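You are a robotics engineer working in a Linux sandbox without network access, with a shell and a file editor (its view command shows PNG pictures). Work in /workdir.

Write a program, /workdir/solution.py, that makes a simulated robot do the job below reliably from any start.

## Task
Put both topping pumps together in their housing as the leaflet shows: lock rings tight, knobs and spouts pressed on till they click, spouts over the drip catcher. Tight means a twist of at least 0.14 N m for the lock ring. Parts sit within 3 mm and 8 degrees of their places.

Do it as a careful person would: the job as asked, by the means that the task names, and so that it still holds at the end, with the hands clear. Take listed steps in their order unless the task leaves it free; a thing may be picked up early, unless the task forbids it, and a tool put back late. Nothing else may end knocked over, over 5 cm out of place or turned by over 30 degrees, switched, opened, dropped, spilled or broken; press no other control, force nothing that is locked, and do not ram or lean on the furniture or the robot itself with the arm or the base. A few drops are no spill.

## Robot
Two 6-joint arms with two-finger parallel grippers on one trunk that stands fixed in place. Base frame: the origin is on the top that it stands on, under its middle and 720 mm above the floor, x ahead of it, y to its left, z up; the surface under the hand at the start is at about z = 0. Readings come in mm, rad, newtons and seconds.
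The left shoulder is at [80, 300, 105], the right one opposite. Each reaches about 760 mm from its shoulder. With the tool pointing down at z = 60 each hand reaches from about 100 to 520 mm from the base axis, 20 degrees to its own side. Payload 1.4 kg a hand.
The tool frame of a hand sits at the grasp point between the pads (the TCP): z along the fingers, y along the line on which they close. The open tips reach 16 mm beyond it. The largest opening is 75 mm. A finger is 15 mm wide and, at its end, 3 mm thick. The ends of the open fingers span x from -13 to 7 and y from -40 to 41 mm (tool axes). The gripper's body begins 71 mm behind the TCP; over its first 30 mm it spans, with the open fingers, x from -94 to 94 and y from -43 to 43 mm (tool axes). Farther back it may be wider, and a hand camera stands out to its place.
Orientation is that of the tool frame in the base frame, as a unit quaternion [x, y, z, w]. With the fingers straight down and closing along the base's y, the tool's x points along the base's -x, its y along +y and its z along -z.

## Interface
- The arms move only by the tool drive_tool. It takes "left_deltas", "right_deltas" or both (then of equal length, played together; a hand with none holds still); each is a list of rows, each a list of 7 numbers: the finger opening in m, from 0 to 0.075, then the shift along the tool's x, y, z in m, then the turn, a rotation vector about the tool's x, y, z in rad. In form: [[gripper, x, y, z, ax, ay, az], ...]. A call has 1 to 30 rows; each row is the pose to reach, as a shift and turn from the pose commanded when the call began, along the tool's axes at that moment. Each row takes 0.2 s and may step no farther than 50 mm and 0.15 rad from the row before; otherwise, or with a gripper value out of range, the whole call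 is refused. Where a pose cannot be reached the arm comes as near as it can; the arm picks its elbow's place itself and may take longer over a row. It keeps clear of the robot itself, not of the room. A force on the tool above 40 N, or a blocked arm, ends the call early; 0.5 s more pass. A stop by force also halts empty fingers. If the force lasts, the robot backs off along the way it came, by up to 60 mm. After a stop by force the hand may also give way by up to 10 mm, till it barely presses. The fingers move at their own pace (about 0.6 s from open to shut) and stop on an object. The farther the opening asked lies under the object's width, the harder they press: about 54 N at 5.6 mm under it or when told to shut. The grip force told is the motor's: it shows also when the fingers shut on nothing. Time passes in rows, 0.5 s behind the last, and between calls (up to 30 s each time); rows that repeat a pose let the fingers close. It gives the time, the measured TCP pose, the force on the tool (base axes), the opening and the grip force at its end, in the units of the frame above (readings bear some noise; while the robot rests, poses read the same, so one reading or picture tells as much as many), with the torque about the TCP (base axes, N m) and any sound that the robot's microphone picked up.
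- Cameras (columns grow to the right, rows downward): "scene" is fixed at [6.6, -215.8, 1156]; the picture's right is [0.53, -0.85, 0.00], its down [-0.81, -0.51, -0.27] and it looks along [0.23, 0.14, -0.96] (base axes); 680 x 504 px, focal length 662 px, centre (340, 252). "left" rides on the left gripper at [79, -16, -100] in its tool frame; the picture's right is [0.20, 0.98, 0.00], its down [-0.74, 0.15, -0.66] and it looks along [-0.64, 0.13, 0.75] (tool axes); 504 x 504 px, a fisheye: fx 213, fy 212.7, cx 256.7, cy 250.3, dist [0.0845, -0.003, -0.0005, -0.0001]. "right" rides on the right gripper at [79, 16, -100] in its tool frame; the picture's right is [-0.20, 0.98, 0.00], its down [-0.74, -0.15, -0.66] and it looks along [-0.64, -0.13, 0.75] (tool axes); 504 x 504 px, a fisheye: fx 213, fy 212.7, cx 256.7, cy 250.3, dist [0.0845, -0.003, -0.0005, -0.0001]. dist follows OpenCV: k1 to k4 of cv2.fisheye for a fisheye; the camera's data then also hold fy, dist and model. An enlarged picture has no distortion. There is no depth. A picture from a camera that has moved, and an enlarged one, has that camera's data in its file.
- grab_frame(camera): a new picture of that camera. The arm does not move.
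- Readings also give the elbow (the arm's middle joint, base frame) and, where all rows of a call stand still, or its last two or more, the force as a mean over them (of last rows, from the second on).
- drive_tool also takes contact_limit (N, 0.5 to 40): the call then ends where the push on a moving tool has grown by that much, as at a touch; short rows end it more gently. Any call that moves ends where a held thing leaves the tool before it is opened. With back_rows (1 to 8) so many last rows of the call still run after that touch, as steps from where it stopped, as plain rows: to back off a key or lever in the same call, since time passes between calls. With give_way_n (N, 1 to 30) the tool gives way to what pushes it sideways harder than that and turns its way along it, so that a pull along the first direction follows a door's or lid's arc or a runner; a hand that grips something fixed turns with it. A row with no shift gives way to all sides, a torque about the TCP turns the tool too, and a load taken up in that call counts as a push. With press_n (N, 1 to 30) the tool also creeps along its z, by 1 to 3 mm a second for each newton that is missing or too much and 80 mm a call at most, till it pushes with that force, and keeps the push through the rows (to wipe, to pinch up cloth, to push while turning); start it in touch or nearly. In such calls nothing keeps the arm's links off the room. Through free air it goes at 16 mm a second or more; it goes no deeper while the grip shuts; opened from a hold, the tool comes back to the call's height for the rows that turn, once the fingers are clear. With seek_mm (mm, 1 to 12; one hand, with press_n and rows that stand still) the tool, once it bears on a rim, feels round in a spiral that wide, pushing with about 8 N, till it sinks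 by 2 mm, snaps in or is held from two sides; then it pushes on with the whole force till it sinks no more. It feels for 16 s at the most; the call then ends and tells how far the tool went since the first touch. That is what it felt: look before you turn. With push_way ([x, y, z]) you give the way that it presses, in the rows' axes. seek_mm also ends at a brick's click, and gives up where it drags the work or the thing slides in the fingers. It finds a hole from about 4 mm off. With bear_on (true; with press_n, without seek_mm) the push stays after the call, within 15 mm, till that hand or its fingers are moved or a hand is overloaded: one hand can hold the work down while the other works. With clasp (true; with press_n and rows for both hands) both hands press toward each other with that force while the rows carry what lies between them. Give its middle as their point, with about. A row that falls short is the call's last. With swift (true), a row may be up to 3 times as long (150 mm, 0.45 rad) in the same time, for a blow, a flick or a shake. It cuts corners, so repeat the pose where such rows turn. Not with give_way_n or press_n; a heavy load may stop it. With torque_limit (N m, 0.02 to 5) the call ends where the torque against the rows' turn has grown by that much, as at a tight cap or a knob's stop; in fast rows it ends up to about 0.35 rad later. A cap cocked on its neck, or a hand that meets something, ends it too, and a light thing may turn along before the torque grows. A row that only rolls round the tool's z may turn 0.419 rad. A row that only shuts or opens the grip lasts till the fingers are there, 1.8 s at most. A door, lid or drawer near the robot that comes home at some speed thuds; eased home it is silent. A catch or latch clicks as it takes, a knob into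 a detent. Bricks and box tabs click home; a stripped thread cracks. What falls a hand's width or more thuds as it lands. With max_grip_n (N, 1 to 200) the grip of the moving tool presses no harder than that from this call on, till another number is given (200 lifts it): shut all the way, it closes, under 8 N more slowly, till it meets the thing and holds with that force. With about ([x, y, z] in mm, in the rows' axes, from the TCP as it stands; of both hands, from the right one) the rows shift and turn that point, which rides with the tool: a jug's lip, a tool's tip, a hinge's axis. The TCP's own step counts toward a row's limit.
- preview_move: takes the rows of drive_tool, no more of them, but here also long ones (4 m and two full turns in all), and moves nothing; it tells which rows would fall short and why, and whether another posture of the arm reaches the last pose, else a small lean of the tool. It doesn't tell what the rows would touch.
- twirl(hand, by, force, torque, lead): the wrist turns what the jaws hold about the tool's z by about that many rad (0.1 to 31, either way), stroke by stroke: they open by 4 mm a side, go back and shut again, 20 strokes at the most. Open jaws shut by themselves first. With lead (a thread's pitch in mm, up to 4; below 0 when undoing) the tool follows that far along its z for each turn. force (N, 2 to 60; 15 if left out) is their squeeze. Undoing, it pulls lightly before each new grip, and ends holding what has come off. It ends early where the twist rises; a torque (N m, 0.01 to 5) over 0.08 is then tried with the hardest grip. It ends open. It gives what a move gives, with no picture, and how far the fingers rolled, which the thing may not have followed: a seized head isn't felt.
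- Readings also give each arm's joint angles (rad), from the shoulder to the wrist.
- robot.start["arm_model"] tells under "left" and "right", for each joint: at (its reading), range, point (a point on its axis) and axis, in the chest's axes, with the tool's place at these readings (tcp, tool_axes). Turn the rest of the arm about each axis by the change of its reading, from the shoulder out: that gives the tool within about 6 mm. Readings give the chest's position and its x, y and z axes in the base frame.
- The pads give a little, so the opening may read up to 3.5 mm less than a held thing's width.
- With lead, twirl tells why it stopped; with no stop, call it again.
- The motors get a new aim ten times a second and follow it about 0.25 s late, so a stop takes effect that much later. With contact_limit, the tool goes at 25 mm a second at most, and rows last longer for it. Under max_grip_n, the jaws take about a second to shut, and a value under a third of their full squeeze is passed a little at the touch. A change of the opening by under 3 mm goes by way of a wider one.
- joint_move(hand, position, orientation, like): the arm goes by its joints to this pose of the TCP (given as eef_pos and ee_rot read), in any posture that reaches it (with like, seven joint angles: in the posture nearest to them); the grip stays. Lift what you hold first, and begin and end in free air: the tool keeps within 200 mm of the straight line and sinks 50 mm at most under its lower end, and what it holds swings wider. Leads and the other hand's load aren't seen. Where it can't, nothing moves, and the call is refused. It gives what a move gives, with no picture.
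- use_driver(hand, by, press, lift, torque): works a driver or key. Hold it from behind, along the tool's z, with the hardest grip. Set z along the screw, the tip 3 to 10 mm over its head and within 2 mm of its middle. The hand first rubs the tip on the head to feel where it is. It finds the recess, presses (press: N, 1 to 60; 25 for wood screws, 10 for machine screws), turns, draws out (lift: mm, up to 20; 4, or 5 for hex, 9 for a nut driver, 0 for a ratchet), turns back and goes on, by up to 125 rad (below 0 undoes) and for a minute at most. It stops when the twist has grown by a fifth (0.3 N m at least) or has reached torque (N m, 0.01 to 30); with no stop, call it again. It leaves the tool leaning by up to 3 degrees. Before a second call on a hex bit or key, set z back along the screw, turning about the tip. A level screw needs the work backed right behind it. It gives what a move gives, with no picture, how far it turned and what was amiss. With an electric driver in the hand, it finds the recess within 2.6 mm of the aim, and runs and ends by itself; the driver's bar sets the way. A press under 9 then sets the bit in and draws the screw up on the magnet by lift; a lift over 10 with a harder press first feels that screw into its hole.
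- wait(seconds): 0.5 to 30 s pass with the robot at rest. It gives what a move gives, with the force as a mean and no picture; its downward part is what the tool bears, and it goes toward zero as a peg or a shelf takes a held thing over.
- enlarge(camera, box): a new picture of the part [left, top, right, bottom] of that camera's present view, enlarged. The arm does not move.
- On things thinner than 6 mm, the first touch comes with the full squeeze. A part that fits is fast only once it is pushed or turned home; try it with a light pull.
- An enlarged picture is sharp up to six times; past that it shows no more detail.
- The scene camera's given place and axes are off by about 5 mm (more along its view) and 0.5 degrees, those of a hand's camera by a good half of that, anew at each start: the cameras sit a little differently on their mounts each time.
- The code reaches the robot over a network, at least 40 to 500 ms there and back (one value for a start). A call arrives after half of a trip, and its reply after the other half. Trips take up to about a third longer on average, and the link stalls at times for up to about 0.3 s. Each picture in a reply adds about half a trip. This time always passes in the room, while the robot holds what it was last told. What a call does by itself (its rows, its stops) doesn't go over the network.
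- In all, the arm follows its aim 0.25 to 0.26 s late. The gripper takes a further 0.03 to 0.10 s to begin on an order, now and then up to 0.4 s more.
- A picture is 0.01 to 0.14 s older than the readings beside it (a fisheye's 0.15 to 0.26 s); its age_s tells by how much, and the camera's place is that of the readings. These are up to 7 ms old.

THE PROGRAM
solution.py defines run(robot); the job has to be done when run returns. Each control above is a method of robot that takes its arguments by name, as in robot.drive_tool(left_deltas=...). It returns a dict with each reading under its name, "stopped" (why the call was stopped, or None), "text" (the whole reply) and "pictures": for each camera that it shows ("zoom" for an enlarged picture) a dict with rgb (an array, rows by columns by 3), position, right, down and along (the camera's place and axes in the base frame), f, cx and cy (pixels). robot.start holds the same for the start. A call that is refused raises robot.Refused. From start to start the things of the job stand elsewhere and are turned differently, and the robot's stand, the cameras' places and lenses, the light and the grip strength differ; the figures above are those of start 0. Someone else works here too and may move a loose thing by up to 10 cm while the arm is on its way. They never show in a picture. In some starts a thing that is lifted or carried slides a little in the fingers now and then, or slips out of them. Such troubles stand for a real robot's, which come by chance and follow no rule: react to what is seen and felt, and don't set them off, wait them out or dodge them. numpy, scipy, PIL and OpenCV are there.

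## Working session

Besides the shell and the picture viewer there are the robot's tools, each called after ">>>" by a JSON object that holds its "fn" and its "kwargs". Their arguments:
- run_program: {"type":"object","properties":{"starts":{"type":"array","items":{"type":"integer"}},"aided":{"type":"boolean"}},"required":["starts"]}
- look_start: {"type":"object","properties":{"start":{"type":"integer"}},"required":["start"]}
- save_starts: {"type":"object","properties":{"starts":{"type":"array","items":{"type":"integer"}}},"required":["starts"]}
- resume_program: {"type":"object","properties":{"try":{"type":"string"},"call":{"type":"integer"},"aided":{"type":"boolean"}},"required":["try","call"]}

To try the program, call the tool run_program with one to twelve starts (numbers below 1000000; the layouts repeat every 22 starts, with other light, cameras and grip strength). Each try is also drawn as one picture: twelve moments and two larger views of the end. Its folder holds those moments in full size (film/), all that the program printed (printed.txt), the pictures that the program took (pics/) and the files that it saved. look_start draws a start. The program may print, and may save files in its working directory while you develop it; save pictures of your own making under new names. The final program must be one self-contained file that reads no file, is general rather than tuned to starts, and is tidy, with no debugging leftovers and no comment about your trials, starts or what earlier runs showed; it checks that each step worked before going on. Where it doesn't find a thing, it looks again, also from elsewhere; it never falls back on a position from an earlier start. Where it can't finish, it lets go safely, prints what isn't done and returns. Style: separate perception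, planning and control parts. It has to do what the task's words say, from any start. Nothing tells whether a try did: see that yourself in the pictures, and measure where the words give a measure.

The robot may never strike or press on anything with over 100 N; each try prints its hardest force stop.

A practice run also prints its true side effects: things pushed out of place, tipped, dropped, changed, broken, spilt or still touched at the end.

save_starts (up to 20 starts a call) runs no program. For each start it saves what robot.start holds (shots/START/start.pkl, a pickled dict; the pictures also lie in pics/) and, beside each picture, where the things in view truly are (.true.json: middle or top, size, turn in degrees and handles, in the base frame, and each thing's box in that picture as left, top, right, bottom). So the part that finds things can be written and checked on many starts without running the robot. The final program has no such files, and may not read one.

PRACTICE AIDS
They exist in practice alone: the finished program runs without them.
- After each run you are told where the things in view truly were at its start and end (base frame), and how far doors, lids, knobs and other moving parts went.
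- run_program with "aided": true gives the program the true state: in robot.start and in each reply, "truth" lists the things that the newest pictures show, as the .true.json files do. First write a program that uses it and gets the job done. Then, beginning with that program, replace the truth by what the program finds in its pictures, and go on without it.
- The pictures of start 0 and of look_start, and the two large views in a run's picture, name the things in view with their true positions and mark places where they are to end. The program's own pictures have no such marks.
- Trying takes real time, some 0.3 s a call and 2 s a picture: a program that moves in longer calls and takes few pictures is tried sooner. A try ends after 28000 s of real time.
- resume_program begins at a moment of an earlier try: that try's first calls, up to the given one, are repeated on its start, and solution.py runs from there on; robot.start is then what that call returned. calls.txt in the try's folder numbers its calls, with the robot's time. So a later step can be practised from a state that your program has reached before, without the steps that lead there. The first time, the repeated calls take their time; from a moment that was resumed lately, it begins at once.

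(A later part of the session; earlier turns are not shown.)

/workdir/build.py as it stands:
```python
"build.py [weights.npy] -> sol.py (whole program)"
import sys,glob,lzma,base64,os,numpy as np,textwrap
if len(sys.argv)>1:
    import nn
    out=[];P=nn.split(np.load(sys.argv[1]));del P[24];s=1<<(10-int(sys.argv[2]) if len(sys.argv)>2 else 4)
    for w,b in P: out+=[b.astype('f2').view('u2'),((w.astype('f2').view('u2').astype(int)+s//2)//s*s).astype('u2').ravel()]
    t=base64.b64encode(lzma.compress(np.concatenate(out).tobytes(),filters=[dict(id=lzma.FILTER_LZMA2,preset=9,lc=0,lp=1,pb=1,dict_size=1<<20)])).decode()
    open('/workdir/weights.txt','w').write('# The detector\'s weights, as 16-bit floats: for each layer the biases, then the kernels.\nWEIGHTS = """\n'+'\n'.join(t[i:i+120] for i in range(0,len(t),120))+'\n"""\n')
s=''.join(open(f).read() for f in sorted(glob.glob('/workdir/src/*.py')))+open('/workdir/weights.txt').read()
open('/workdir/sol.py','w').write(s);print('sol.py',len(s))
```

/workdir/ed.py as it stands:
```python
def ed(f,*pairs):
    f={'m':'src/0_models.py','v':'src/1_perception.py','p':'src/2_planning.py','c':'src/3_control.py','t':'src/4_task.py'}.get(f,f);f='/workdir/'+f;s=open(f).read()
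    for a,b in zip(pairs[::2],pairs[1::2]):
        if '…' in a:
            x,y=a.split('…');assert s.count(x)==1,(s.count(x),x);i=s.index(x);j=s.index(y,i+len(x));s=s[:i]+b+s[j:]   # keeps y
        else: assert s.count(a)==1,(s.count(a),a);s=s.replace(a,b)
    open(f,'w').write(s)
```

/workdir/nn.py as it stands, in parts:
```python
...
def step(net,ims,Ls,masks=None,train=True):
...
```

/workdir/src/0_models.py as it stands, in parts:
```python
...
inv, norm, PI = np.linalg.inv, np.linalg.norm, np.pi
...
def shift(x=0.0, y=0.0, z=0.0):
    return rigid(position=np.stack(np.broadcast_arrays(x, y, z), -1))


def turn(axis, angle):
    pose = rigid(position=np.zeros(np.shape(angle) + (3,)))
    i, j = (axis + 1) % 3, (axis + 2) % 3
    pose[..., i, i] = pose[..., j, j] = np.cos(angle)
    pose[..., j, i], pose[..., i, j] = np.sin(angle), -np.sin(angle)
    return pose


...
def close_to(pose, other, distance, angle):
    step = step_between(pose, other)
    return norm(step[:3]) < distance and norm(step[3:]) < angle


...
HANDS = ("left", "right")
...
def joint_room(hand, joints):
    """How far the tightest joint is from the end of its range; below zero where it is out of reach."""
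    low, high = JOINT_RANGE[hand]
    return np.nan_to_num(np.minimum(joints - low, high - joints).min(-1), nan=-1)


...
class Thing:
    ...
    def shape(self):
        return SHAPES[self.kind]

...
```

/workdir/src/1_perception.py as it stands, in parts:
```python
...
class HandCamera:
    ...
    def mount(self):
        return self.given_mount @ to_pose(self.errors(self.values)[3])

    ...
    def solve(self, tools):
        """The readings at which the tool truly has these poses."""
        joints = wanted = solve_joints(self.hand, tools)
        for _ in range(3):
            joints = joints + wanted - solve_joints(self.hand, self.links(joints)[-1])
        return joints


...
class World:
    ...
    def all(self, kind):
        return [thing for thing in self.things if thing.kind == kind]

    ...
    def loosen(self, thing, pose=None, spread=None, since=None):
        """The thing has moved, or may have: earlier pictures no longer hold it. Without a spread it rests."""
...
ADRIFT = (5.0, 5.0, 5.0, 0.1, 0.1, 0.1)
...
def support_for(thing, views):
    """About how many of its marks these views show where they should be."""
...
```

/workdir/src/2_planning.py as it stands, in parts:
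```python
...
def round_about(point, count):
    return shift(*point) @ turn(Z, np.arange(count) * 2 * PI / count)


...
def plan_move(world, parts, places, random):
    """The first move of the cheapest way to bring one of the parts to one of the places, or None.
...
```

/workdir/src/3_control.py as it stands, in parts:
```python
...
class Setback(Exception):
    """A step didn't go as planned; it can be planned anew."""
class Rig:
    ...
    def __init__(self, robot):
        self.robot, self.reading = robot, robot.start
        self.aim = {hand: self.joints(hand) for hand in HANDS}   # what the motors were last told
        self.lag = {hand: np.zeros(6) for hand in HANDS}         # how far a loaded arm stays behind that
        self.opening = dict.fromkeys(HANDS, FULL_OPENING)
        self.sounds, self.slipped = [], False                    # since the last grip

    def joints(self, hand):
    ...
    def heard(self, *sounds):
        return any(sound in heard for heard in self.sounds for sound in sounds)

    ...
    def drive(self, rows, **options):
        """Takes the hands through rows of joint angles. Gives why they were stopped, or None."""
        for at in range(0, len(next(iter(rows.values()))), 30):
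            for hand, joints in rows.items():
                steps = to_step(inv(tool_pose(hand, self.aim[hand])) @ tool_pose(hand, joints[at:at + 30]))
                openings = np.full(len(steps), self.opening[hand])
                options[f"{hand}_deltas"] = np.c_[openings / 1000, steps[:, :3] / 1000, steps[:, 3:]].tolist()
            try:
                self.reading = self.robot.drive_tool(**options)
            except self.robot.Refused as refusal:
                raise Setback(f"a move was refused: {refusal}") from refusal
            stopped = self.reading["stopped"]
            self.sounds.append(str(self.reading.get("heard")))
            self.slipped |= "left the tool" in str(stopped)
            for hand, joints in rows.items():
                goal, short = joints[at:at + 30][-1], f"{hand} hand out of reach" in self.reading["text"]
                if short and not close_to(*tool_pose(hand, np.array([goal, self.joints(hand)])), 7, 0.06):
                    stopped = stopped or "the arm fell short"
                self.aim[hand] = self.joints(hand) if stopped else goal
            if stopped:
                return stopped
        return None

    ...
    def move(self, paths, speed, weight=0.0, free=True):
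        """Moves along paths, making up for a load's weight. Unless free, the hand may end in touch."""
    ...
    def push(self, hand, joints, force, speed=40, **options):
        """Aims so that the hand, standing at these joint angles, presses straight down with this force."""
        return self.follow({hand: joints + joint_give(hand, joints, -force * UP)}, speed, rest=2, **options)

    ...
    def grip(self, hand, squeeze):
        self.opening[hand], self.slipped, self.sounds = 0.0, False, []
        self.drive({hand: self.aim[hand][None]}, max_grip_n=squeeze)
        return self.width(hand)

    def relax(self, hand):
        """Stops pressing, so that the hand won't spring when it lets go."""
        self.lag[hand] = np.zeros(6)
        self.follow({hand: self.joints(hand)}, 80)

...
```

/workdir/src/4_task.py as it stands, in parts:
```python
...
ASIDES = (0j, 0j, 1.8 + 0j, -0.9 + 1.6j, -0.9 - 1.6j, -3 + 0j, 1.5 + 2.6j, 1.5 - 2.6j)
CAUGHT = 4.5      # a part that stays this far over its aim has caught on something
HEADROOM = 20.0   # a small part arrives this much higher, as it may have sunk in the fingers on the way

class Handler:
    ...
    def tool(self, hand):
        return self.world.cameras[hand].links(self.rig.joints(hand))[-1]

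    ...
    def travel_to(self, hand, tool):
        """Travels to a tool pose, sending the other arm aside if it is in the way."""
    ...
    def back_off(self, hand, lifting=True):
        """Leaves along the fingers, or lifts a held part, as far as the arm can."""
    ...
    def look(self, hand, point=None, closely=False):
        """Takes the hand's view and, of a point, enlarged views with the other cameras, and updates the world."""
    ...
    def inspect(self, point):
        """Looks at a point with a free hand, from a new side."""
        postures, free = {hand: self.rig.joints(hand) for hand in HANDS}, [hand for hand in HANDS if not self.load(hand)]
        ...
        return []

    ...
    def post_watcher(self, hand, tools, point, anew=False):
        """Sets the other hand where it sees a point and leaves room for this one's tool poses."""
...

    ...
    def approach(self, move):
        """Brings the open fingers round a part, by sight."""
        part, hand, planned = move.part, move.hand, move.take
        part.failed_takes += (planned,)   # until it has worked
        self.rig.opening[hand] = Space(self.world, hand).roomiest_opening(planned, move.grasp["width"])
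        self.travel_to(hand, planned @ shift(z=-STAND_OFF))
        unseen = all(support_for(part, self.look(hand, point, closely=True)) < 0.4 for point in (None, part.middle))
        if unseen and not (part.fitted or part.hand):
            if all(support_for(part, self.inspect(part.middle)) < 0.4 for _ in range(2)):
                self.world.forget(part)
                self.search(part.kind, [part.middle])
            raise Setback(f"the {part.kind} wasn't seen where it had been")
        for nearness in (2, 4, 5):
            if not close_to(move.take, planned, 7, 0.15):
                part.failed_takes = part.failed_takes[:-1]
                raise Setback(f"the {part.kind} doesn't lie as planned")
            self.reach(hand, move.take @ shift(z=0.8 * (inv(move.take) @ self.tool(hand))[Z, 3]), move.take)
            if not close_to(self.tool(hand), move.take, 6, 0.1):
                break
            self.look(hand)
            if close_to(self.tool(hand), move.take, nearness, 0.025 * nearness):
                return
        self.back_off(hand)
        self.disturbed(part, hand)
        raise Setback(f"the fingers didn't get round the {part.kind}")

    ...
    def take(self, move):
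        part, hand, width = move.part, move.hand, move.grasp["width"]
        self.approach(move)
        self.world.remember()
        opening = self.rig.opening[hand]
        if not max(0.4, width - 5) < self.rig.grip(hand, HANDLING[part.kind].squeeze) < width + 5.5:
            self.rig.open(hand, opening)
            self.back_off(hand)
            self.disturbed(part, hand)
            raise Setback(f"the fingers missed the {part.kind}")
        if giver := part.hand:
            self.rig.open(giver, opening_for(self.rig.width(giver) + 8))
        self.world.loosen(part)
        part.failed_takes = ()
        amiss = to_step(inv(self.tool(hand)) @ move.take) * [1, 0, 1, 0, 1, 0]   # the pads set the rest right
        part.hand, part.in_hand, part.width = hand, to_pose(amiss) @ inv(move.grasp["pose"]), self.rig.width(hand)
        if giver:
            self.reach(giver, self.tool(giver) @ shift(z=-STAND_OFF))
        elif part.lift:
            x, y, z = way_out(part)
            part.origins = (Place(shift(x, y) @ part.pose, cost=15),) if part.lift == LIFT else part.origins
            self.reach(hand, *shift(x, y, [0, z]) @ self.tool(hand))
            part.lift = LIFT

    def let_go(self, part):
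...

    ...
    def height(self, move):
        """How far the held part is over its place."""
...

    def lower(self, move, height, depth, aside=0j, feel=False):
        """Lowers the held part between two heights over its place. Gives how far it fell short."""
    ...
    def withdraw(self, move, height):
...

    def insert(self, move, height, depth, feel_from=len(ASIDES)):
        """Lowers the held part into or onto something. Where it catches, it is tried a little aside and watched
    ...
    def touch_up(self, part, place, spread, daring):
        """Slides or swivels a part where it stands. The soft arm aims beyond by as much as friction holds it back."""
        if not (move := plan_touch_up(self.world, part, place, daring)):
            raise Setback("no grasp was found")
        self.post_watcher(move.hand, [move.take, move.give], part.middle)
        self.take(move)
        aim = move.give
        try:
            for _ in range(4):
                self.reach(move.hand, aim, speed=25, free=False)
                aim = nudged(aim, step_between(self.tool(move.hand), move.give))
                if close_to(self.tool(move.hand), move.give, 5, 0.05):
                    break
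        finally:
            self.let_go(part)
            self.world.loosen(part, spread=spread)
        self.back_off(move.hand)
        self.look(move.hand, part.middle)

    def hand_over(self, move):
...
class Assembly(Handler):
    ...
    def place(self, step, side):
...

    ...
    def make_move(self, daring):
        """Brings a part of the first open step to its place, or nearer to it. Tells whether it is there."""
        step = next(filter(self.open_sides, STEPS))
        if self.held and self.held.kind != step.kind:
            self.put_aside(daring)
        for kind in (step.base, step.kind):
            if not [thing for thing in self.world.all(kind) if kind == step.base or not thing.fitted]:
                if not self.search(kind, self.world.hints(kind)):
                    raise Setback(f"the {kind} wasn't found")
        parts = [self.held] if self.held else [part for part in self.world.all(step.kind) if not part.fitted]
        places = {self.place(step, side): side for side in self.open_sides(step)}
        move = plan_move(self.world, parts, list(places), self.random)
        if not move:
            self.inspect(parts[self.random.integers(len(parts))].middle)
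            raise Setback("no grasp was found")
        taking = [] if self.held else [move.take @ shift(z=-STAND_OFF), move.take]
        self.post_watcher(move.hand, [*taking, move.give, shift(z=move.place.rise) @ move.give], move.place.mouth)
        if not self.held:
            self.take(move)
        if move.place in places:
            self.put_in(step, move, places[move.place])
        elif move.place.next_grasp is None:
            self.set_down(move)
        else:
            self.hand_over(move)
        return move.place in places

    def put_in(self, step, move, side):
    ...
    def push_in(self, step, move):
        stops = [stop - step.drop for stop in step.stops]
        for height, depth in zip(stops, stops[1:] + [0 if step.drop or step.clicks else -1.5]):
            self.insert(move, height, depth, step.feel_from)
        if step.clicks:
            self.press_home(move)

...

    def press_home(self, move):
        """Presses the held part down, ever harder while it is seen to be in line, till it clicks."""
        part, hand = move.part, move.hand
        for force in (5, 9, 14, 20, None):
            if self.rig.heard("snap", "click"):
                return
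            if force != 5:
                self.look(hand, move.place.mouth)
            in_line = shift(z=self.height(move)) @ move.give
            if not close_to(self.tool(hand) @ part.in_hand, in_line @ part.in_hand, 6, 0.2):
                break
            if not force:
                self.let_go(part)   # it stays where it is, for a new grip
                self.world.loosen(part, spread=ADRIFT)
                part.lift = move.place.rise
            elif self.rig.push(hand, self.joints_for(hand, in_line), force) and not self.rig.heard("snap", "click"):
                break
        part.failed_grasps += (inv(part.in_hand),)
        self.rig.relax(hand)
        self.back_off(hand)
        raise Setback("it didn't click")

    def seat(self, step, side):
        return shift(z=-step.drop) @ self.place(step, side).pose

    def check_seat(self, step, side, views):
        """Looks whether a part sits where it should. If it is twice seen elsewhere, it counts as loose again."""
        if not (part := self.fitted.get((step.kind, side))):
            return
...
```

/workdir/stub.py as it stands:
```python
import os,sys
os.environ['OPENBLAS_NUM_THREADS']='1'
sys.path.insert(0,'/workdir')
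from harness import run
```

```bash
cd /workdir; cat > e.py <<'E'
from ed import ed
ed('c','''        self.sounds, self.slipped = [], False                    # since the last grip
''','''        self.slipped = False                                     # a part has left the fingers since the last grip
        self.clicked = False                                     # one has clicked home since the last was fitted
''','''    def heard(self, *sounds):…    def mount(''','',
'''            self.sounds.append(str(self.reading.get("heard")))
''','''            self.clicked |= any(sound in str(self.reading.get("heard")) for sound in ("snap", "click"))
''','''self.opening[hand], self.slipped, self.sounds = 0.0, False, []''','''self.opening[hand], self.slipped = 0.0, False''')
ed('t','''        unseen = all(support_for(part, self.look(hand, point, closely=True)) < 0.4 for point in (None, part.middle))
''','''        needed = 0.4 if len(part.shape.marks) < 3 else 0.9
        unseen = all(support_for(part, self.look(hand, point, closely=True)) < needed for point in (None, part.middle))
''','''self.inspect(part.middle)) < 0.4 for''','''self.inspect(part.middle)) < needed for''',
'''        elif part.lift:
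''','''        elif part.lift and not self.rig.clicked:
''',
'''    def insert(self, move…    def touch_up(''','''    def insert(self, move, height, depth, feel_from=len(ASIDES), caught=CAUGHT, play=np.inf):
        """Lowers the held part into or onto something. Where it catches, it is tried a little aside and watched
        from elsewhere, and from a given attempt on it feels round for the hole."""
        bias = 0j
        for attempt, aside in enumerate(ASIDES):
            sank = self.lower(move, height, depth, bias + aside, feel=attempt >= feel_from) < caught
            beside = complex(*((self.tool(move.hand) - move.give) @ move.part.in_hand)[:2, 3])
            if self.rig.clicked or sank and abs(beside) < play:
                return
            if sank:   # down the rim's outer side, so the hole is the other way
                bias = 0.5 * bias - 2.5 * beside / abs(beside)
            self.withdraw(move, height)
            if attempt % 3 == 2:
                self.post_watcher(move.hand, [move.give, self.tool(move.hand)], move.place.mouth, anew=True)
        move.part.failed_grasps += (inv(move.part.in_hand),)
        raise Setback("it didn't go in")

    def set_down(self, move):
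        self.travel_to(move.hand, shift(z=move.place.rise) @ move.give)
        if move.place.base:
            self.insert(move, move.place.rise, -1.5, feel_from=0, caught=8, play=IN_LINE + 2)
        elif self.lower(move, move.place.rise, -1.5) > 16:
            self.back_off(move.hand)
            move.part.stopovers = ()
            raise Setback("something is in the way")
        self.let_go(move.part)
        self.back_off(move.hand)
        self.look(move.hand, move.part.middle)

''',
'''HEADROOM = 20.0 ''','''IN_LINE = 6.5     # one that ends farther beside its aim has missed its hole
HEADROOM = 20.0 ''',
'''        if move.place in places:
            self.put_in(''','''        if self.rig.clicked:   # it stood in its place, and went home at a touch
            move.place = min(places, key=lambda place: norm(place.mouth - move.part.middle))
            self.leave_fitted(step, move, places[move.place])
        elif move.place in places:
            self.put_in(''',
'''            raise
        self.let_go(part)
        part.fitted, part.lift = True, 0.0 if step.clicks or step.kind == "ring" else move.place.rise
        self.fitted[step.kind, side] = part
''','''            raise
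        self.leave_fitted(step, move, side)

    def leave_fitted(self, step, move, side):
        """Lets go of a part in its place, and looks whether it sits there."""
        part, hand = move.part, move.hand
        self.let_go(part)
        part.fitted, part.lift = True, 0.0 if step.clicks or step.kind == "ring" else move.place.rise
        self.fitted[step.kind, side], self.rig.clicked = part, False
''',
'''            self.insert(move, height, depth, step.feel_from)
''','''            self.insert(move, height, depth, step.feel_from, play=IN_LINE if step.clicks else np.inf)
''',
'''    def press_home(self, move):…    def seat(self''','''    def press_home(self, move):
        """Presses the held part down, ever harder and rocking it, while it is seen to be in line, till it clicks."""
        part, hand = move.part, move.hand
        for force, rocking in ((5, 0), (9, 0), (9, 0.06), (14, 0.06), (20, 0), (0, 0)):
            if self.rig.clicked:
                return
            if force != 5:
                self.look(hand, move.place.mouth)
            in_line = shift(z=self.height(move)) @ move.give @ part.in_hand
            if not close_to(self.tool(hand) @ part.in_hand, in_line, IN_LINE, 0.2):
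                break
            if not force:
                self.let_go(part)   # it stays where it is, for a new grip
                self.world.loosen(part, spread=ADRIFT)
                part.lift = move.place.rise
                break
            sides = round_about((0, 0, 0), 8)
            tilts = np.array([*(sides @ turn(X, rocking) @ inv(sides)), np.eye(4)])
            joints = self.world.cameras[hand].solve(in_line @ tilts @ inv(part.in_hand))
            joints = joints[joint_room(hand, joints) > -0.02]
            if (not len(joints) or self.rig.push(hand, joints, force)) and not self.rig.clicked:
                break
        part.failed_grasps += (inv(part.in_hand),)
        self.rig.relax(hand)
        self.back_off(hand)
        raise Setback("it didn't click")

''')
E
python3 e.py; grep -n "clicked\|heard" src/*.py | cut -c1-150
```

```text
src/3_control.py:20:        self.clicked = False                                     # one has clicked home since the last was fitted
src/3_control.py:62:            self.clicked |= any(sound in str(self.reading.get("heard")) for sound in ("snap", "click"))
src/4_task.py:258:        elif part.lift and not self.rig.clicked:
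src/4_task.py:331:            if self.rig.clicked or sank and abs(beside) < play:
src/4_task.py:424:        self.done = set()  # (kind, side) of those that are also tight, clicked home and turned right
src/4_task.py:493:        if self.rig.clicked:   # it stood in its place, and went home at a touch
src/4_task.py:521:        self.fitted[step.kind, side], self.rig.clicked = part, False
src/4_task.py:594:            if self.rig.clicked:
src/4_task.py:610:            if (not len(joints) or self.rig.push(hand, joints, force)) and not self.rig.clicked:
```

```bash
cd /workdir; cat > e.py <<'E'
from ed import ed
ed('t','''        if self.rig.clicked:   # it stood…        elif move.place in places:
''','''        if self.rig.clicked:
            return False
''','''        elif move.place in places:
            self.put_in(''','''        if move.place in places:
            self.put_in(''',
'''        move = plan_move(self.world, parts, list(places), self.random)
''','''        for part, place in product(parts, places):
            if step.clicks and self.rig.clicked and norm((part.pose - place.pose)[:3, 3]) < 20:   # home at a later touch
                self.leave_fitted(step, part, place, places[place], part.hand or HANDS[0])
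                return True
        self.rig.clicked = False
        move = plan_move(self.world, parts, list(places), self.random)
''',
'''        self.leave_fitted(step, move, side)
…        self.fitted[step.kind, side], self''','''        self.leave_fitted(step, part, move.place, side, hand)

    def leave_fitted(self, step, part, place, side, hand):
        """Lets go of a part in its place, and looks whether it sits there."""
        if holding := part.hand:
            self.let_go(part)
        part.fitted, part.lift = True, 0.0 if step.clicks or step.kind == "ring" else place.rise
''',
'''        self.back_off(hand)
        views = self.look(hand, move.place.mouth)
''','''        self.back_off(hand)
        views = self.look(hand, place.mouth)
''','''        if holding := part.hand:''','''        if part.hand:''',
'''        part.failed_grasps += (inv(part.in_hand),)
        self.rig.relax(hand)
        self.back_off(hand)
        raise Setback("it didn't click")
''','''        self.rig.relax(hand)
        if not self.rig.clicked:
            part.failed_grasps += (inv(part.in_hand),)
            self.back_off(hand)
            raise Setback("it didn't click")
''','''            if (not len(joints) or self.rig.push(hand, joints, force)) and not self.rig.clicked:
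''','''            if not len(joints) or self.rig.push(hand, joints, force):
''')
E
python3 e.py; sed -n 1,32p src/0_models.py
```

```text
"""Puts two topping pumps together in their housing.

The file has five parts:
  MODELS      rigid motions, the arms' kinematics and the shapes of the things
  PERCEPTION  a small network finds marks (corners, tips, mouths) in each picture; one adjustment over
              all pictures places the things and calibrates the cameras and the arms
  PLANNING    grasps, set-downs for a new grip, and paths that keep clear of everything
  CONTROL     the calls to the robot
  TASK        the leaflet's steps, each one checked before the next
The network's weights stand at the end. Lengths are in mm and angles in rad.
"""
import base64
import heapq
import lzma
from contextlib import suppress
from dataclasses import dataclass, field, replace
from functools import cache

import cv2
import numpy as np
from scipy.linalg import block_diag
from scipy.spatial.transform import Rotation

# ======================================================================================================
# MODELS
# ======================================================================================================

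inv, norm, PI = np.linalg.inv, np.linalg.norm, np.pi
X, Y, Z = 0, 1, 2
UP = np.array([0.0, 0.0, 1.0])
```

```bash
cd /workdir; cat > e.py <<'E'
from ed import ed
ed('m','from functools import cache\n','from functools import cache\nfrom itertools import product\n')
ed('t',', part.hand or HANDS[0])',', part.hand)','''        self.back_off(hand)
        views = self.look(hand, place.mouth)
''','''        if hand:
            self.back_off(hand)
        views = self.look(hand, place.mouth) if hand else self.inspect(place.mouth)
''')
E
python3 e.py; sed -n 472,535p src/4_task.py; python3 build.py ema_i.npy; cat sol.py stub.py > solution.py; time python3 t_survey.py 032:232 032:187 025:165 025:158 024:164 2>&1 | cut -c1-250
```

```text
        return gap >= 9

    def make_move(self, daring):
        """Brings a part of the first open step to its place, or nearer to it. Tells whether it is there."""
        step = next(filter(self.open_sides, STEPS))
        if self.held and self.held.kind != step.kind:
            self.put_aside(daring)
        for kind in (step.base, step.kind):
            if not [thing for thing in self.world.all(kind) if kind == step.base or not thing.fitted]:
                if not self.search(kind, self.world.hints(kind)):
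                    raise Setback(f"the {kind} wasn't found")
        parts = [self.held] if self.held else [part for part in self.world.all(step.kind) if not part.fitted]
        places = {self.place(step, side): side for side in self.open_sides(step)}
        for part, place in product(parts, places):
            if step.clicks and self.rig.clicked and norm((part.pose - place.pose)[:3, 3]) < 20:   # home at a later touch
                self.leave_fitted(step, part, place, places[place], part.hand)
                return True
        self.rig.clicked = False
        move = plan_move(self.world, parts, list(places), self.random)
        if not move:
            self.inspect(parts[self.random.integers(len(parts))].middle)
            raise Setback("no grasp was found")
        taking = [] if self.held else [move.take @ shift(z=-STAND_OFF), move.take]
        self.post_watcher(move.hand, [*taking, move.give, shift(z=move.place.rise) @ move.give], move.place.mouth)
        if not self.held:
            self.take(move)
        if self.rig.clicked:
            return False
        if move.place in places:
            self.put_in(step, move, places[move.place])
        elif move.place.next_grasp is None:
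            self.set_down(move)
        else:
            self.hand_over(move)
        return move.place in places

    def put_in(self, step, move, side):
        part, hand = move.part, move.hand
        arrivals = shift(z=move.place.rise + np.array([0, HEADROOM * (part.shape.radius < 60)])) @ move.give
        costs = Space(self.world, hand).rate([arrivals], np.full(2, part.width))
        self.travel_to(hand, arrivals[np.argmin(costs - [0, 0.8])])
        try:
            {"jar": self.slip_in, "catcher": self.slip_in, "ring": self.thread_on}.get(step.kind, self.push_in)(step, move)
        except Setback:
            self.check_seat(BODIES, side, self.look(hand, move.place.mouth))
            raise
        self.leave_fitted(step, part, move.place, side, hand)

    def leave_fitted(self, step, part, place, side, hand):
        """Lets go of a part in its place, and looks whether it sits there."""
        if part.hand:
            self.let_go(part)
        part.fitted, part.lift = True, 0.0 if step.clicks or step.kind == "ring" else place.rise
        self.fitted[step.kind, side], self.rig.clicked = part, False
        self.world.forget(part)
        self.reckon_fitted()
        if hand:
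            self.back_off(hand)
        views = self.look(hand, place.mouth) if hand else self.inspect(place.mouth)
        for checked in {step.kind: step, BODIES.kind: BODIES}.values():
            self.check_seat(checked, side, views)

    def reckon_fitted(self):
        """All that is in the housing may have shifted a little; what has just gone in is expected at its seat."""
sol.py 830574
032:232 16s rms 1.29 FALSE? spout [ 217. -312.   15.] [] []
032:187 17s rms 1.51 FALSE? spout [ 130. -395.    9.] [] []
025:165 15s rms 1.60 FALSE? spout [ 128. -394.    9.] ['left board'] []
025:158 18s rms 1.66 FALSE? spout [ 144. -385.    9.] [] []
024:164 18s rms 1.50 FALSE? spout [ 435. -193.   16.] [] []
real	2m7.646s
user	1m19.945s
sys	0m3.436s
```

```bash
cd /workdir
tail -2 label.log; free -m | head -2
```

```text
leaflet [614.  90.   5.] 0.14 {'bro': 0.32, 'red': 0.05} 032:191 322 views 859 crops 15046 labels
leaflet [ 615. -131.  -10.] 0.15 {'red': 0.03, 'bro': 0.3} 032:199 501 views 1240 crops 21876 labels
               total        used        free      shared  buff/cache   available
Mem:            3984        2035         422          15        1784        1949
```

>>> {"fn": "run_program", "kwargs": {"starts": [254,209,221,237,213,201,218,203], "aided": true}}

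```text
start 254: the program ran to its end; ended at 538 s after 345 calls; force stops 0; side effects: none; picture: runs/033_start254/film.png
truly, at the start (base frame, mm): pump housing middle [179.0, -133.0, 41.0], turned -88.0 degrees; drip catcher middle [269.0, -582.0, 10.0], turned 168.0 degrees; pump jar middle [361.0, 239.0, 57.0], turned -1.0 degrees; pump body middle [383.0, 76.0, 65.0], turned 145.0 degrees; valve ball middle [556.0, 227.0, 8.0], turned -48.0 degrees; return spring middle [163.0, 150.0, 11.0], turned 90.0 degrees; plunger middle [142.0, 215.0, 9.0], turned 85.0 degrees; pump jar middle [523.0, -484.0, 54.0], turned -172.0 degrees; pump body middle [394.0, -328.0, 65.0], turned 83.0 degrees; valve ball middle [408.0, -142.0, 8.0], turned 86.0 degrees; return spring middle [322.0, -149.0, 35.0], turned -175.0 degrees; plunger middle [441.0, -478.0, 50.0], turned -105.0 degrees; lock ring middle [120.0, 112.0, 9.0], turned -120.0 degrees; pump knob middle [324.0, -40.0, 13.0], turned -145.0 degrees; spout middle [431.0, 247.0, 13.0], turned 118.0 degrees; lock ring middle [382.0, -435.0, 17.0], turned -65.0 degrees
truly, at the end (base frame, mm): pump housing middle [195.0, -119.0, 41.0], turned -97.0 degrees; drip catcher middle [128.0, -111.0, 19.0], turned 83.0 degrees; pump jar middle [361.0, 239.0, 57.0], turned -1.0 degrees; pump body middle [383.0, 76.0, 65.0], turned 145.0 degrees; valve ball middle [556.0, 227.0, 8.0], turned -48.0 degrees; return spring middle [163.0, 150.0, 11.0], turned 90.0 degrees; plunger middle [142.0, 215.0, 9.0], turned 85.0 degrees; pump jar middle [523.0, -484.0, 54.0], turned -172.0 degrees; pump body middle [394.0, -328.0, 65.0], turned 83.0 degrees; valve ball middle [408.0, -142.0, 8.0],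 turned 86.0 degrees; return spring middle [322.0, -149.0, 35.0], turned -175.0 degrees; plunger middle [441.0, -478.0, 50.0], turned -105.0 degrees; lock ring middle [120.0, 112.0, 9.0], turned -120.0 degrees; pump knob middle [324.0, -40.0, 13.0], turned -145.0 degrees; spout middle [431.0, 247.0, 13.0], turned 118.0 degrees; lock ring middle [382.0, -435.0, 17.0], turned -65.0 degrees
GIVEUP housing
catcher: the catcher slid in the fingers
done 1 fitted 1 missing []

start 209: the program ran to its end; ended at 1095 s after 672 calls; force stops 0; side effects: none; picture: runs/033_start209/film.png
truly, at the start (base frame, mm): pump housing middle [303.0, -125.0, 41.0], turned -90.0 degrees; drip catcher middle [317.0, -628.0, 10.0], turned -130.0 degrees; pump jar middle [373.0, 221.0, 58.0], turned 20.0 degrees; pump body middle [517.0, 261.0, 57.0], turned -157.0 degrees; valve ball middle [65.0, -99.0, 8.0], turned -112.0 degrees; return spring middle [453.0, -122.0, 35.0], turned 106.0 degrees; plunger middle [287.0, 68.0, 50.0], turned -100.0 degrees; pump jar middle [387.0, -460.0, 58.0], turned -29.0 degrees; pump body middle [542.0, -435.0, 57.0], turned -159.0 degrees; valve ball middle [144.0, -25.0, 8.0], turned 63.0 degrees; return spring middle [384.0, -286.0, 43.0], turned -76.0 degrees; plunger middle [126.0, -290.0, 9.0], turned -84.0 degrees; lock ring middle [450.0, -43.0, 9.0], turned 21.0 degrees; pump knob middle [103.0, 83.0, 13.0], turned 84.0 degrees; spout middle [381.0, 73.0, 16.0], turned 173.0 degrees; lock ring middle [448.0, -195.0, 9.0], turned 179.0 degrees
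truly, at the end (base frame, mm): pump housing middle [303.0, -125.0, 41.0], turned -90.0 degrees; drip catcher middle [236.0, -124.0, 19.0], turned 90.0 degrees; pump jar middle [336.0, -73.0, 62.0], turned 89.0 degrees; pump body middle [336.0, -73.0, 83.0], turned -92.0 degrees; plunger middle [354.0, -175.0, 146.0], turned -114.0 degrees; pump jar middle [337.0, -176.0, 62.0], turned -90.0 degrees; pump body middle [337.0, -176.0, 83.0], turned -90.0 degrees; plunger middle [352.0, -74.0, 146.0], turned -64.0 degrees; lock ring middle [352.0, -74.0, 137.0], turned 66.0 degrees; pump knob middle [352.0, -74.0, 191.0], turned 10.0 degrees; spout middle [267.0, -71.0, 145.0], turned -91.0 degrees; lock ring middle [353.0, -176.0, 137.0], turned 179.0 degrees; pump knob middle [354.0, -175.0, 191.0], turned -74.0 degrees; spout middle [268.0, -176.0, 145.0], turned -91.0 degrees
done 17 fitted 17 missing []

start 221: the program ran to its end; ended at 1367 s after 776 calls; force stops 0; side effects: none; picture: runs/033_start221/film.png
truly, at the start (base frame, mm): pump housing middle [303.0, -125.0, 41.0], turned -90.0 degrees; drip catcher middle [468.0, -621.0, 10.0], turned -173.0 degrees; pump jar middle [470.0, 224.0, 58.0], turned -178.0 degrees; pump body middle [462.0, 37.0, 65.0], turned -178.0 degrees; return spring middle [88.0, -77.0, 35.0], turned 133.0 degrees; plunger middle [242.0, 108.0, 50.0], turned -53.0 degrees; pump jar middle [441.0, -454.0, 58.0], turned 70.0 degrees; pump body middle [407.0, -319.0, 64.0], turned -89.0 degrees; return spring middle [355.0, -540.0, 35.0], turned 62.0 degrees; plunger middle [70.0, -414.0, 42.0], turned -163.0 degrees; lock ring middle [140.0, 92.0, 9.0], turned 141.0 degrees; pump knob middle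 [317.0, 206.0, 22.0], turned 86.0 degrees; spout middle [302.0, 314.0, 8.0], turned 49.0 degrees; lock ring middle [179.0, -555.0, 9.0], turned -129.0 degrees; pump knob middle [42.0, -168.0, 13.0], turned -136.0 degrees; spout middle [138.0, -150.0, 8.0], turned 51.0 degrees
truly, at the end (base frame, mm): pump housing middle [303.0, -125.0, 41.0], turned -90.0 degrees; drip catcher middle [234.0, -123.0, 19.0], turned 90.0 degrees; pump jar middle [336.0, -73.0, 62.0], turned 89.0 degrees; pump body middle [336.0, -73.0, 83.0], turned -92.0 degrees; plunger middle [352.0, -73.0, 146.0], turned -69.0 degrees; pump jar middle [336.0, -176.0, 62.0], turned 89.0 degrees; pump body middle [336.0, -176.0, 83.0], turned -91.0 degrees; plunger middle [353.0, -176.0, 146.0], turned -13.0 degrees; lock ring middle [352.0, -176.0, 137.0], turned 69.0 degrees; pump knob middle [352.0, -73.0, 191.0], turned 41.0 degrees; spout middle [267.0, -70.0, 145.0], turned -93.0 degrees; lock ring middle [352.0, -73.0, 137.0], turned -71.0 degrees; pump knob middle [353.0, -176.0, 191.0], turned 58.0 degrees; spout middle [268.0, -175.0, 145.0], turned -91.0 degrees
body: the body slid in the fingers
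spout: the spout doesn't lie as planned
done 17 fitted 17 missing []

start 237: the program ran to its end; ended at 1324 s after 881 calls; force stops 0; side effects: none; picture: runs/033_start237/film.png
truly, at the start (base frame, mm): pump housing middle [389.0, -39.0, 41.0], turned 87.0 degrees; drip catcher middle [359.0, -503.0, 10.0], turned 91.0 degrees; pump jar middle [471.0, 353.0, 56.0], turned -24.0 degrees; pump body middle [427.0, 173.0, 65.0], turned -91.0 degrees; valve ball middle [314.0, 288.0, 16.0], turned -179.0 degrees; return spring middle [-12.0, 242.0, 35.0], turned -148.0 degrees; plunger middle [343.0, 383.0, 42.0], turned 75.0 degrees; pump jar middle [412.0, -323.0, 58.0], turned -92.0 degrees; pump body middle [413.0, -222.0, 65.0], turned -90.0 degrees; return spring middle [61.0, -171.0, 35.0], turned -167.0 degrees; plunger middle [89.0, -83.0, 42.0], turned 169.0 degrees; lock ring middle [236.0, 0.0, 9.0], turned 44.0 degrees; pump knob middle [373.0, 318.0, 21.0], turned 160.0 degrees; spout middle [217.0, 357.0, 13.0], turned -151.0 degrees; lock ring middle [296.0, -202.0, 17.0], turned 90.0 degrees; pump knob middle [222.0, -556.0, 13.0], turned -154.0 degrees
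truly, at the end (base frame, mm): pump housing middle [389.0, -39.0, 41.0], turned 87.0 degrees; drip catcher middle [456.0, -41.0, 19.0], turned 88.0 degrees; pump jar middle [358.0, 16.0, 62.0], turned -93.0 degrees; pump body middle [357.0, 16.0, 83.0], turned 88.0 degrees; plunger middle [341.0, 17.0, 146.0], turned 132.0 degrees; pump jar middle [353.0, -89.0, 62.0], turned -92.0 degrees; pump body middle [353.0, -89.0, 83.0], turned 89.0 degrees; plunger middle [337.0, -89.0, 146.0], turned 146.0 degrees; lock ring middle [341.0, 17.0, 137.0], turned 42.0 degrees; pump knob middle [337.0, -89.0, 191.0], turned 10.0 degrees; spout middle [422.0, -91.0, 145.0], turned 89.0 degrees; lock ring middle [337.0, -89.0, 137.0], turned 60.0 degrees; pump knob middle [341.0, 17.0, 191.0], turned -37.0 degrees; spout middle [426.0, 13.0, 145.0], turned 87.0 degrees
ring: the fingers missed it
brown knob: the brown knob slid in the fingers
brown knob: the brown knob doesn't lie as planned
spout: the spout doesn't lie as planned
spout: the spout slid in the fingers
spout: the spout slid in the fingers
done 17 fitted 17 missing []

start 213: the program ran to its end; ended at 1143 s after 713 calls; force stops 0; side effects: none; picture: runs/033_start213/film.png
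truly, at the start (base frame, mm): pump housing middle [382.0, 55.0, 41.0], turned -89.0 degrees; drip catcher middle [281.0, -330.0, 10.0], turned -6.0 degrees; pump jar middle [372.0, 464.0, 56.0], turned 25.0 degrees; pump body middle [254.0, 281.0, 65.0], turned -87.0 degrees; valve ball middle [238.0, 219.0, 16.0], turned 141.0 degrees; return spring middle [270.0, 433.0, 43.0], turned -35.0 degrees; plunger middle [229.0, 110.0, 42.0], turned 175.0 degrees; pump jar middle [451.0, -229.0, 58.0], turned -156.0 degrees; pump body middle [413.0, -122.0, 65.0], turned -90.0 degrees; valve ball middle [120.0, 227.0, 8.0], turned -122.0 degrees; return spring middle [65.0, -132.0, 35.0], turned 68.0 degrees; plunger middle [124.0, -40.0, 42.0], turned -132.0 degrees; lock ring middle [577.0, 410.0, 9.0], turned 105.0 degrees; pump knob middle [452.0, 192.0, 13.0], turned -172.0 degrees; spout middle [165.0, 467.0, 9.0], turned 115.0 degrees; lock ring middle [273.0, -204.0, 17.0], turned -79.0 degrees
truly, at the end (base frame, mm): pump housing middle [382.0, 55.0, 41.0], turned -89.0 degrees; drip catcher middle [313.0, 55.0, 19.0], turned -89.0 degrees; pump jar middle [415.0, 107.0, 62.0], turned -89.0 degrees; pump body middle [416.0, 107.0, 83.0], turned -88.0 degrees; plunger middle [432.0, 107.0, 146.0], turned -169.0 degrees; pump jar middle [416.0, 3.0, 62.0], turned -90.0 degrees; pump body middle [416.0, 3.0, 83.0], turned -91.0 degrees; plunger middle [431.0, 3.0, 146.0], turned -106.0 degrees; lock ring middle [432.0, 107.0, 137.0], turned 76.0 degrees; pump knob middle [432.0, 107.0, 191.0], turned -110.0 degrees; spout middle [347.0, 4.0, 145.0], turned -91.0 degrees; lock ring middle [432.0, 3.0, 137.0], turned 9.0 degrees; pump knob middle [431.0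, 3.0, 191.0], turned 37.0 degrees; spout middle [347.0, 105.0, 145.0], turned -89.0 degrees
done 17 fitted 17 missing []

start 201: the program ran to its end; ended at 968 s after 671 calls; force stops 0; side effects: none; picture: runs/033_start201/film.png
truly, at the start (base frame, mm): pump housing middle [253.0, -175.0, 41.0], turned -90.0 degrees; drip catcher middle [185.0, -627.0, 10.0], turned -44.0 degrees; pump jar middle [316.0, 143.0, 58.0], turned 94.0 degrees; pump body middle [363.0, 22.0, 65.0], turned -90.0 degrees; valve ball middle [311.0, 241.0, 8.0], turned 100.0 degrees; return spring middle [115.0, -58.0, 35.0], turned 83.0 degrees; plunger middle [396.0, -157.0, 42.0], turned -41.0 degrees; pump jar middle [363.0, -472.0, 58.0], turned -90.0 degrees; pump body middle [363.0, -372.0, 65.0], turned -90.0 degrees; valve ball middle [375.0, -558.0, 8.0], turned 83.0 degrees; return spring middle [403.0, -619.0, 35.0], turned 121.0 degrees; plunger middle [250.0, -365.0, 50.0], turned -146.0 degrees; lock ring middle [403.0, -62.0, 13.0], turned -19.0 degrees; pump knob middle [213.0, -38.0, 21.0], turned 10.0 degrees; spout middle [161.0, 179.0, 11.0], turned -53.0 degrees; lock ring middle [-13.0, -153.0, 9.0], turned 86.0 degrees
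truly, at the end (base frame, mm): pump housing middle [253.0, -175.0, 41.0], turned -90.0 degrees; drip catcher middle [185.0, -175.0, 19.0], turned 90.0 degrees; pump jar middle [286.0, -123.0, 62.0], turned 90.0 degrees; pump body middle [285.0, -123.0, 83.0], turned -89.0 degrees; plunger middle [303.0, -227.0, 146.0], turned -117.0 degrees; pump jar middle [286.0, -227.0, 62.0], turned -91.0 degrees; pump body middle [286.0, -227.0, 83.0], turned -91.0 degrees; plunger middle [302.0, -123.0, 146.0], turned -72.0 degrees; lock ring middle [302.0, -227.0, 137.0], turned 1.0 degrees; pump knob middle [302.0, -123.0, 191.0], turned -50.0 degrees; spout middle [217.0, -226.0, 145.0], turned -91.0 degrees; lock ring middle [301.0, -123.0, 137.0], turned 89.0 degrees; pump knob middle [303.0, -227.0, 191.0], turned -28.0 degrees; spout middle [217.0, -125.0, 145.0], turned -89.0 degrees; teal drying board middle [288.0, -420.0, 23.0], turned -90.0 degrees
done 17 fitted 17 missing []

start 218: the program ran to its end; ended at 1025 s after 652 calls; force stops 0; side effects: none; picture: runs/033_start218/film.png
truly, at the start (base frame, mm): pump housing middle [303.0, 25.0, 41.0], turned -90.0 degrees; drip catcher middle [247.0, -415.0, 10.0], turned 20.0 degrees; pump jar middle [435.0, 413.0, 55.0], turned -57.0 degrees; pump body middle [413.0, 222.0, 65.0], turned -90.0 degrees; valve ball middle [138.0, 113.0, 8.0], turned -94.0 degrees; return spring middle [209.0, 421.0, 35.0], turned 92.0 degrees; plunger middle [362.0, 315.0, 50.0], turned -1.0 degrees; pump jar middle [495.0, -339.0, 56.0], turned -117.0 degrees; pump body middle [424.0, -131.0, 65.0], turned 104.0 degrees; valve ball middle [569.0, -244.0, 8.0], turned 73.0 degrees; return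 spring middle [467.0, 13.0, 35.0], turned 123.0 degrees; plunger middle [23.0, -144.0, 42.0], turned 29.0 degrees; lock ring middle [311.0, 489.0, 9.0], turned 19.0 degrees; pump knob middle [253.0, 289.0, 21.0], turned 21.0 degrees; spout middle [298.0, 161.0, 14.0], turned -98.0 degrees; lock ring middle [195.0, -119.0, 14.0], turned -158.0 degrees
truly, at the end (base frame, mm): pump housing middle [303.0, 25.0, 41.0], turned -90.0 degrees; drip catcher middle [234.0, 25.0, 19.0], turned -90.0 degrees; pump jar middle [335.0, 77.0, 62.0], turned -89.0 degrees; pump body middle [335.0, 77.0, 83.0], turned -88.0 degrees; plunger middle [351.0, 78.0, 146.0], turned -1.0 degrees; pump jar middle [336.0, -27.0, 62.0], turned -91.0 degrees; pump body middle [336.0, -27.0, 83.0], turned -91.0 degrees; plunger middle [352.0, -27.0, 146.0], turned -152.0 degrees; lock ring middle [351.0, 77.0, 137.0], turned -132.0 degrees; pump knob middle [351.0, 78.0, 191.0], turned 21.0 degrees; spout middle [266.0, 74.0, 145.0], turned -87.0 degrees; lock ring middle [352.0, -27.0, 137.0], turned 80.0 degrees; pump knob middle [352.0, -27.0, 191.0], turned 50.0 degrees; spout middle [267.0, -26.0, 145.0], turned -90.0 degrees
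ring: the ring doesn't lie as planned
ring: the ring doesn't lie as planned
done 17 fitted 17 missing []

start 203: the program ran to its end; ended at 1190 s after 711 calls; force stops 0; side effects: none; picture: runs/033_start203/film.png
truly, at the start (base frame, mm): pump housing middle [305.0, -206.0, 41.0], turned 89.0 degrees; drip catcher middle [391.0, -673.0, 10.0], turned 177.0 degrees; pump jar middle [420.0, 149.0, 56.0], turned 32.0 degrees; pump body middle [458.0, -193.0, 57.0], turned -1.0 degrees; return spring middle [182.0, 171.0, 35.0], turned -113.0 degrees; plunger middle [127.0, 54.0, 42.0], turned 35.0 degrees; pump jar middle [413.0, -522.0, 58.0], turned -90.0 degrees; pump body middle [413.0, -422.0, 65.0], turned -90.0 degrees; valve ball middle [143.0, -297.0, 8.0], turned -34.0 degrees; return spring middle [393.0, -332.0, 35.0], turned -179.0 degrees; plunger middle [287.0, -524.0, 50.0], turned -85.0 degrees; pump knob middle [374.0, -4.0, 21.0], turned 73.0 degrees; spout middle [278.0, 176.0, 8.0], turned 134.0 degrees; lock ring middle [324.0, -350.0, 15.0], turned 7.0 degrees; pump knob middle [143.0, -484.0, 13.0], turned 88.0 degrees; spout middle [226.0, -648.0, 8.0], turned -48.0 degrees
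truly, at the end (base frame, mm): pump housing middle [305.0, -206.0, 41.0], turned 89.0 degrees; drip catcher middle [374.0, -207.0, 19.0], turned -91.0 degrees; pump jar middle [273.0, -153.0, 62.0], turned -92.0 degrees; pump body middle [270.0, -256.0, 83.0], turned 89.0 degrees; plunger middle [257.0, -152.0, 146.0], turned -14.0 degrees; pump jar middle [270.0, -257.0, 62.0], turned -92.0 degrees; pump body middle [272.0, -153.0, 83.0], turned 87.0 degrees; plunger middle [254.0, -256.0, 146.0], turned -26.0 degrees; lock ring middle [254.0, -256.0, 137.0], turned 156.0 degrees; pump knob middle [254.0, -256.0, 191.0], turned 101.0 degrees; spout middle [341.0, -156.0, 145.0], turned 88.0 degrees; lock ring middle [256.0, -152.0, 137.0], turned -147.0 degrees; pump knob middle [257.0, -152.0, 191.0], turned -124.0 degrees; spout middle [339.0, -257.0, 145.0], turned 89.0 degrees; teal drying board middle [338.0, -470.0, 23.0], turned -90.0 degrees
ring: the fingers didn't get round the ring
ring: the ring doesn't lie as planned
ring: the ring doesn't lie as planned
ring: the ring doesn't lie as planned
catcher: the fingers didn't get round the catcher
done 17 fitted 17 missing []
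```

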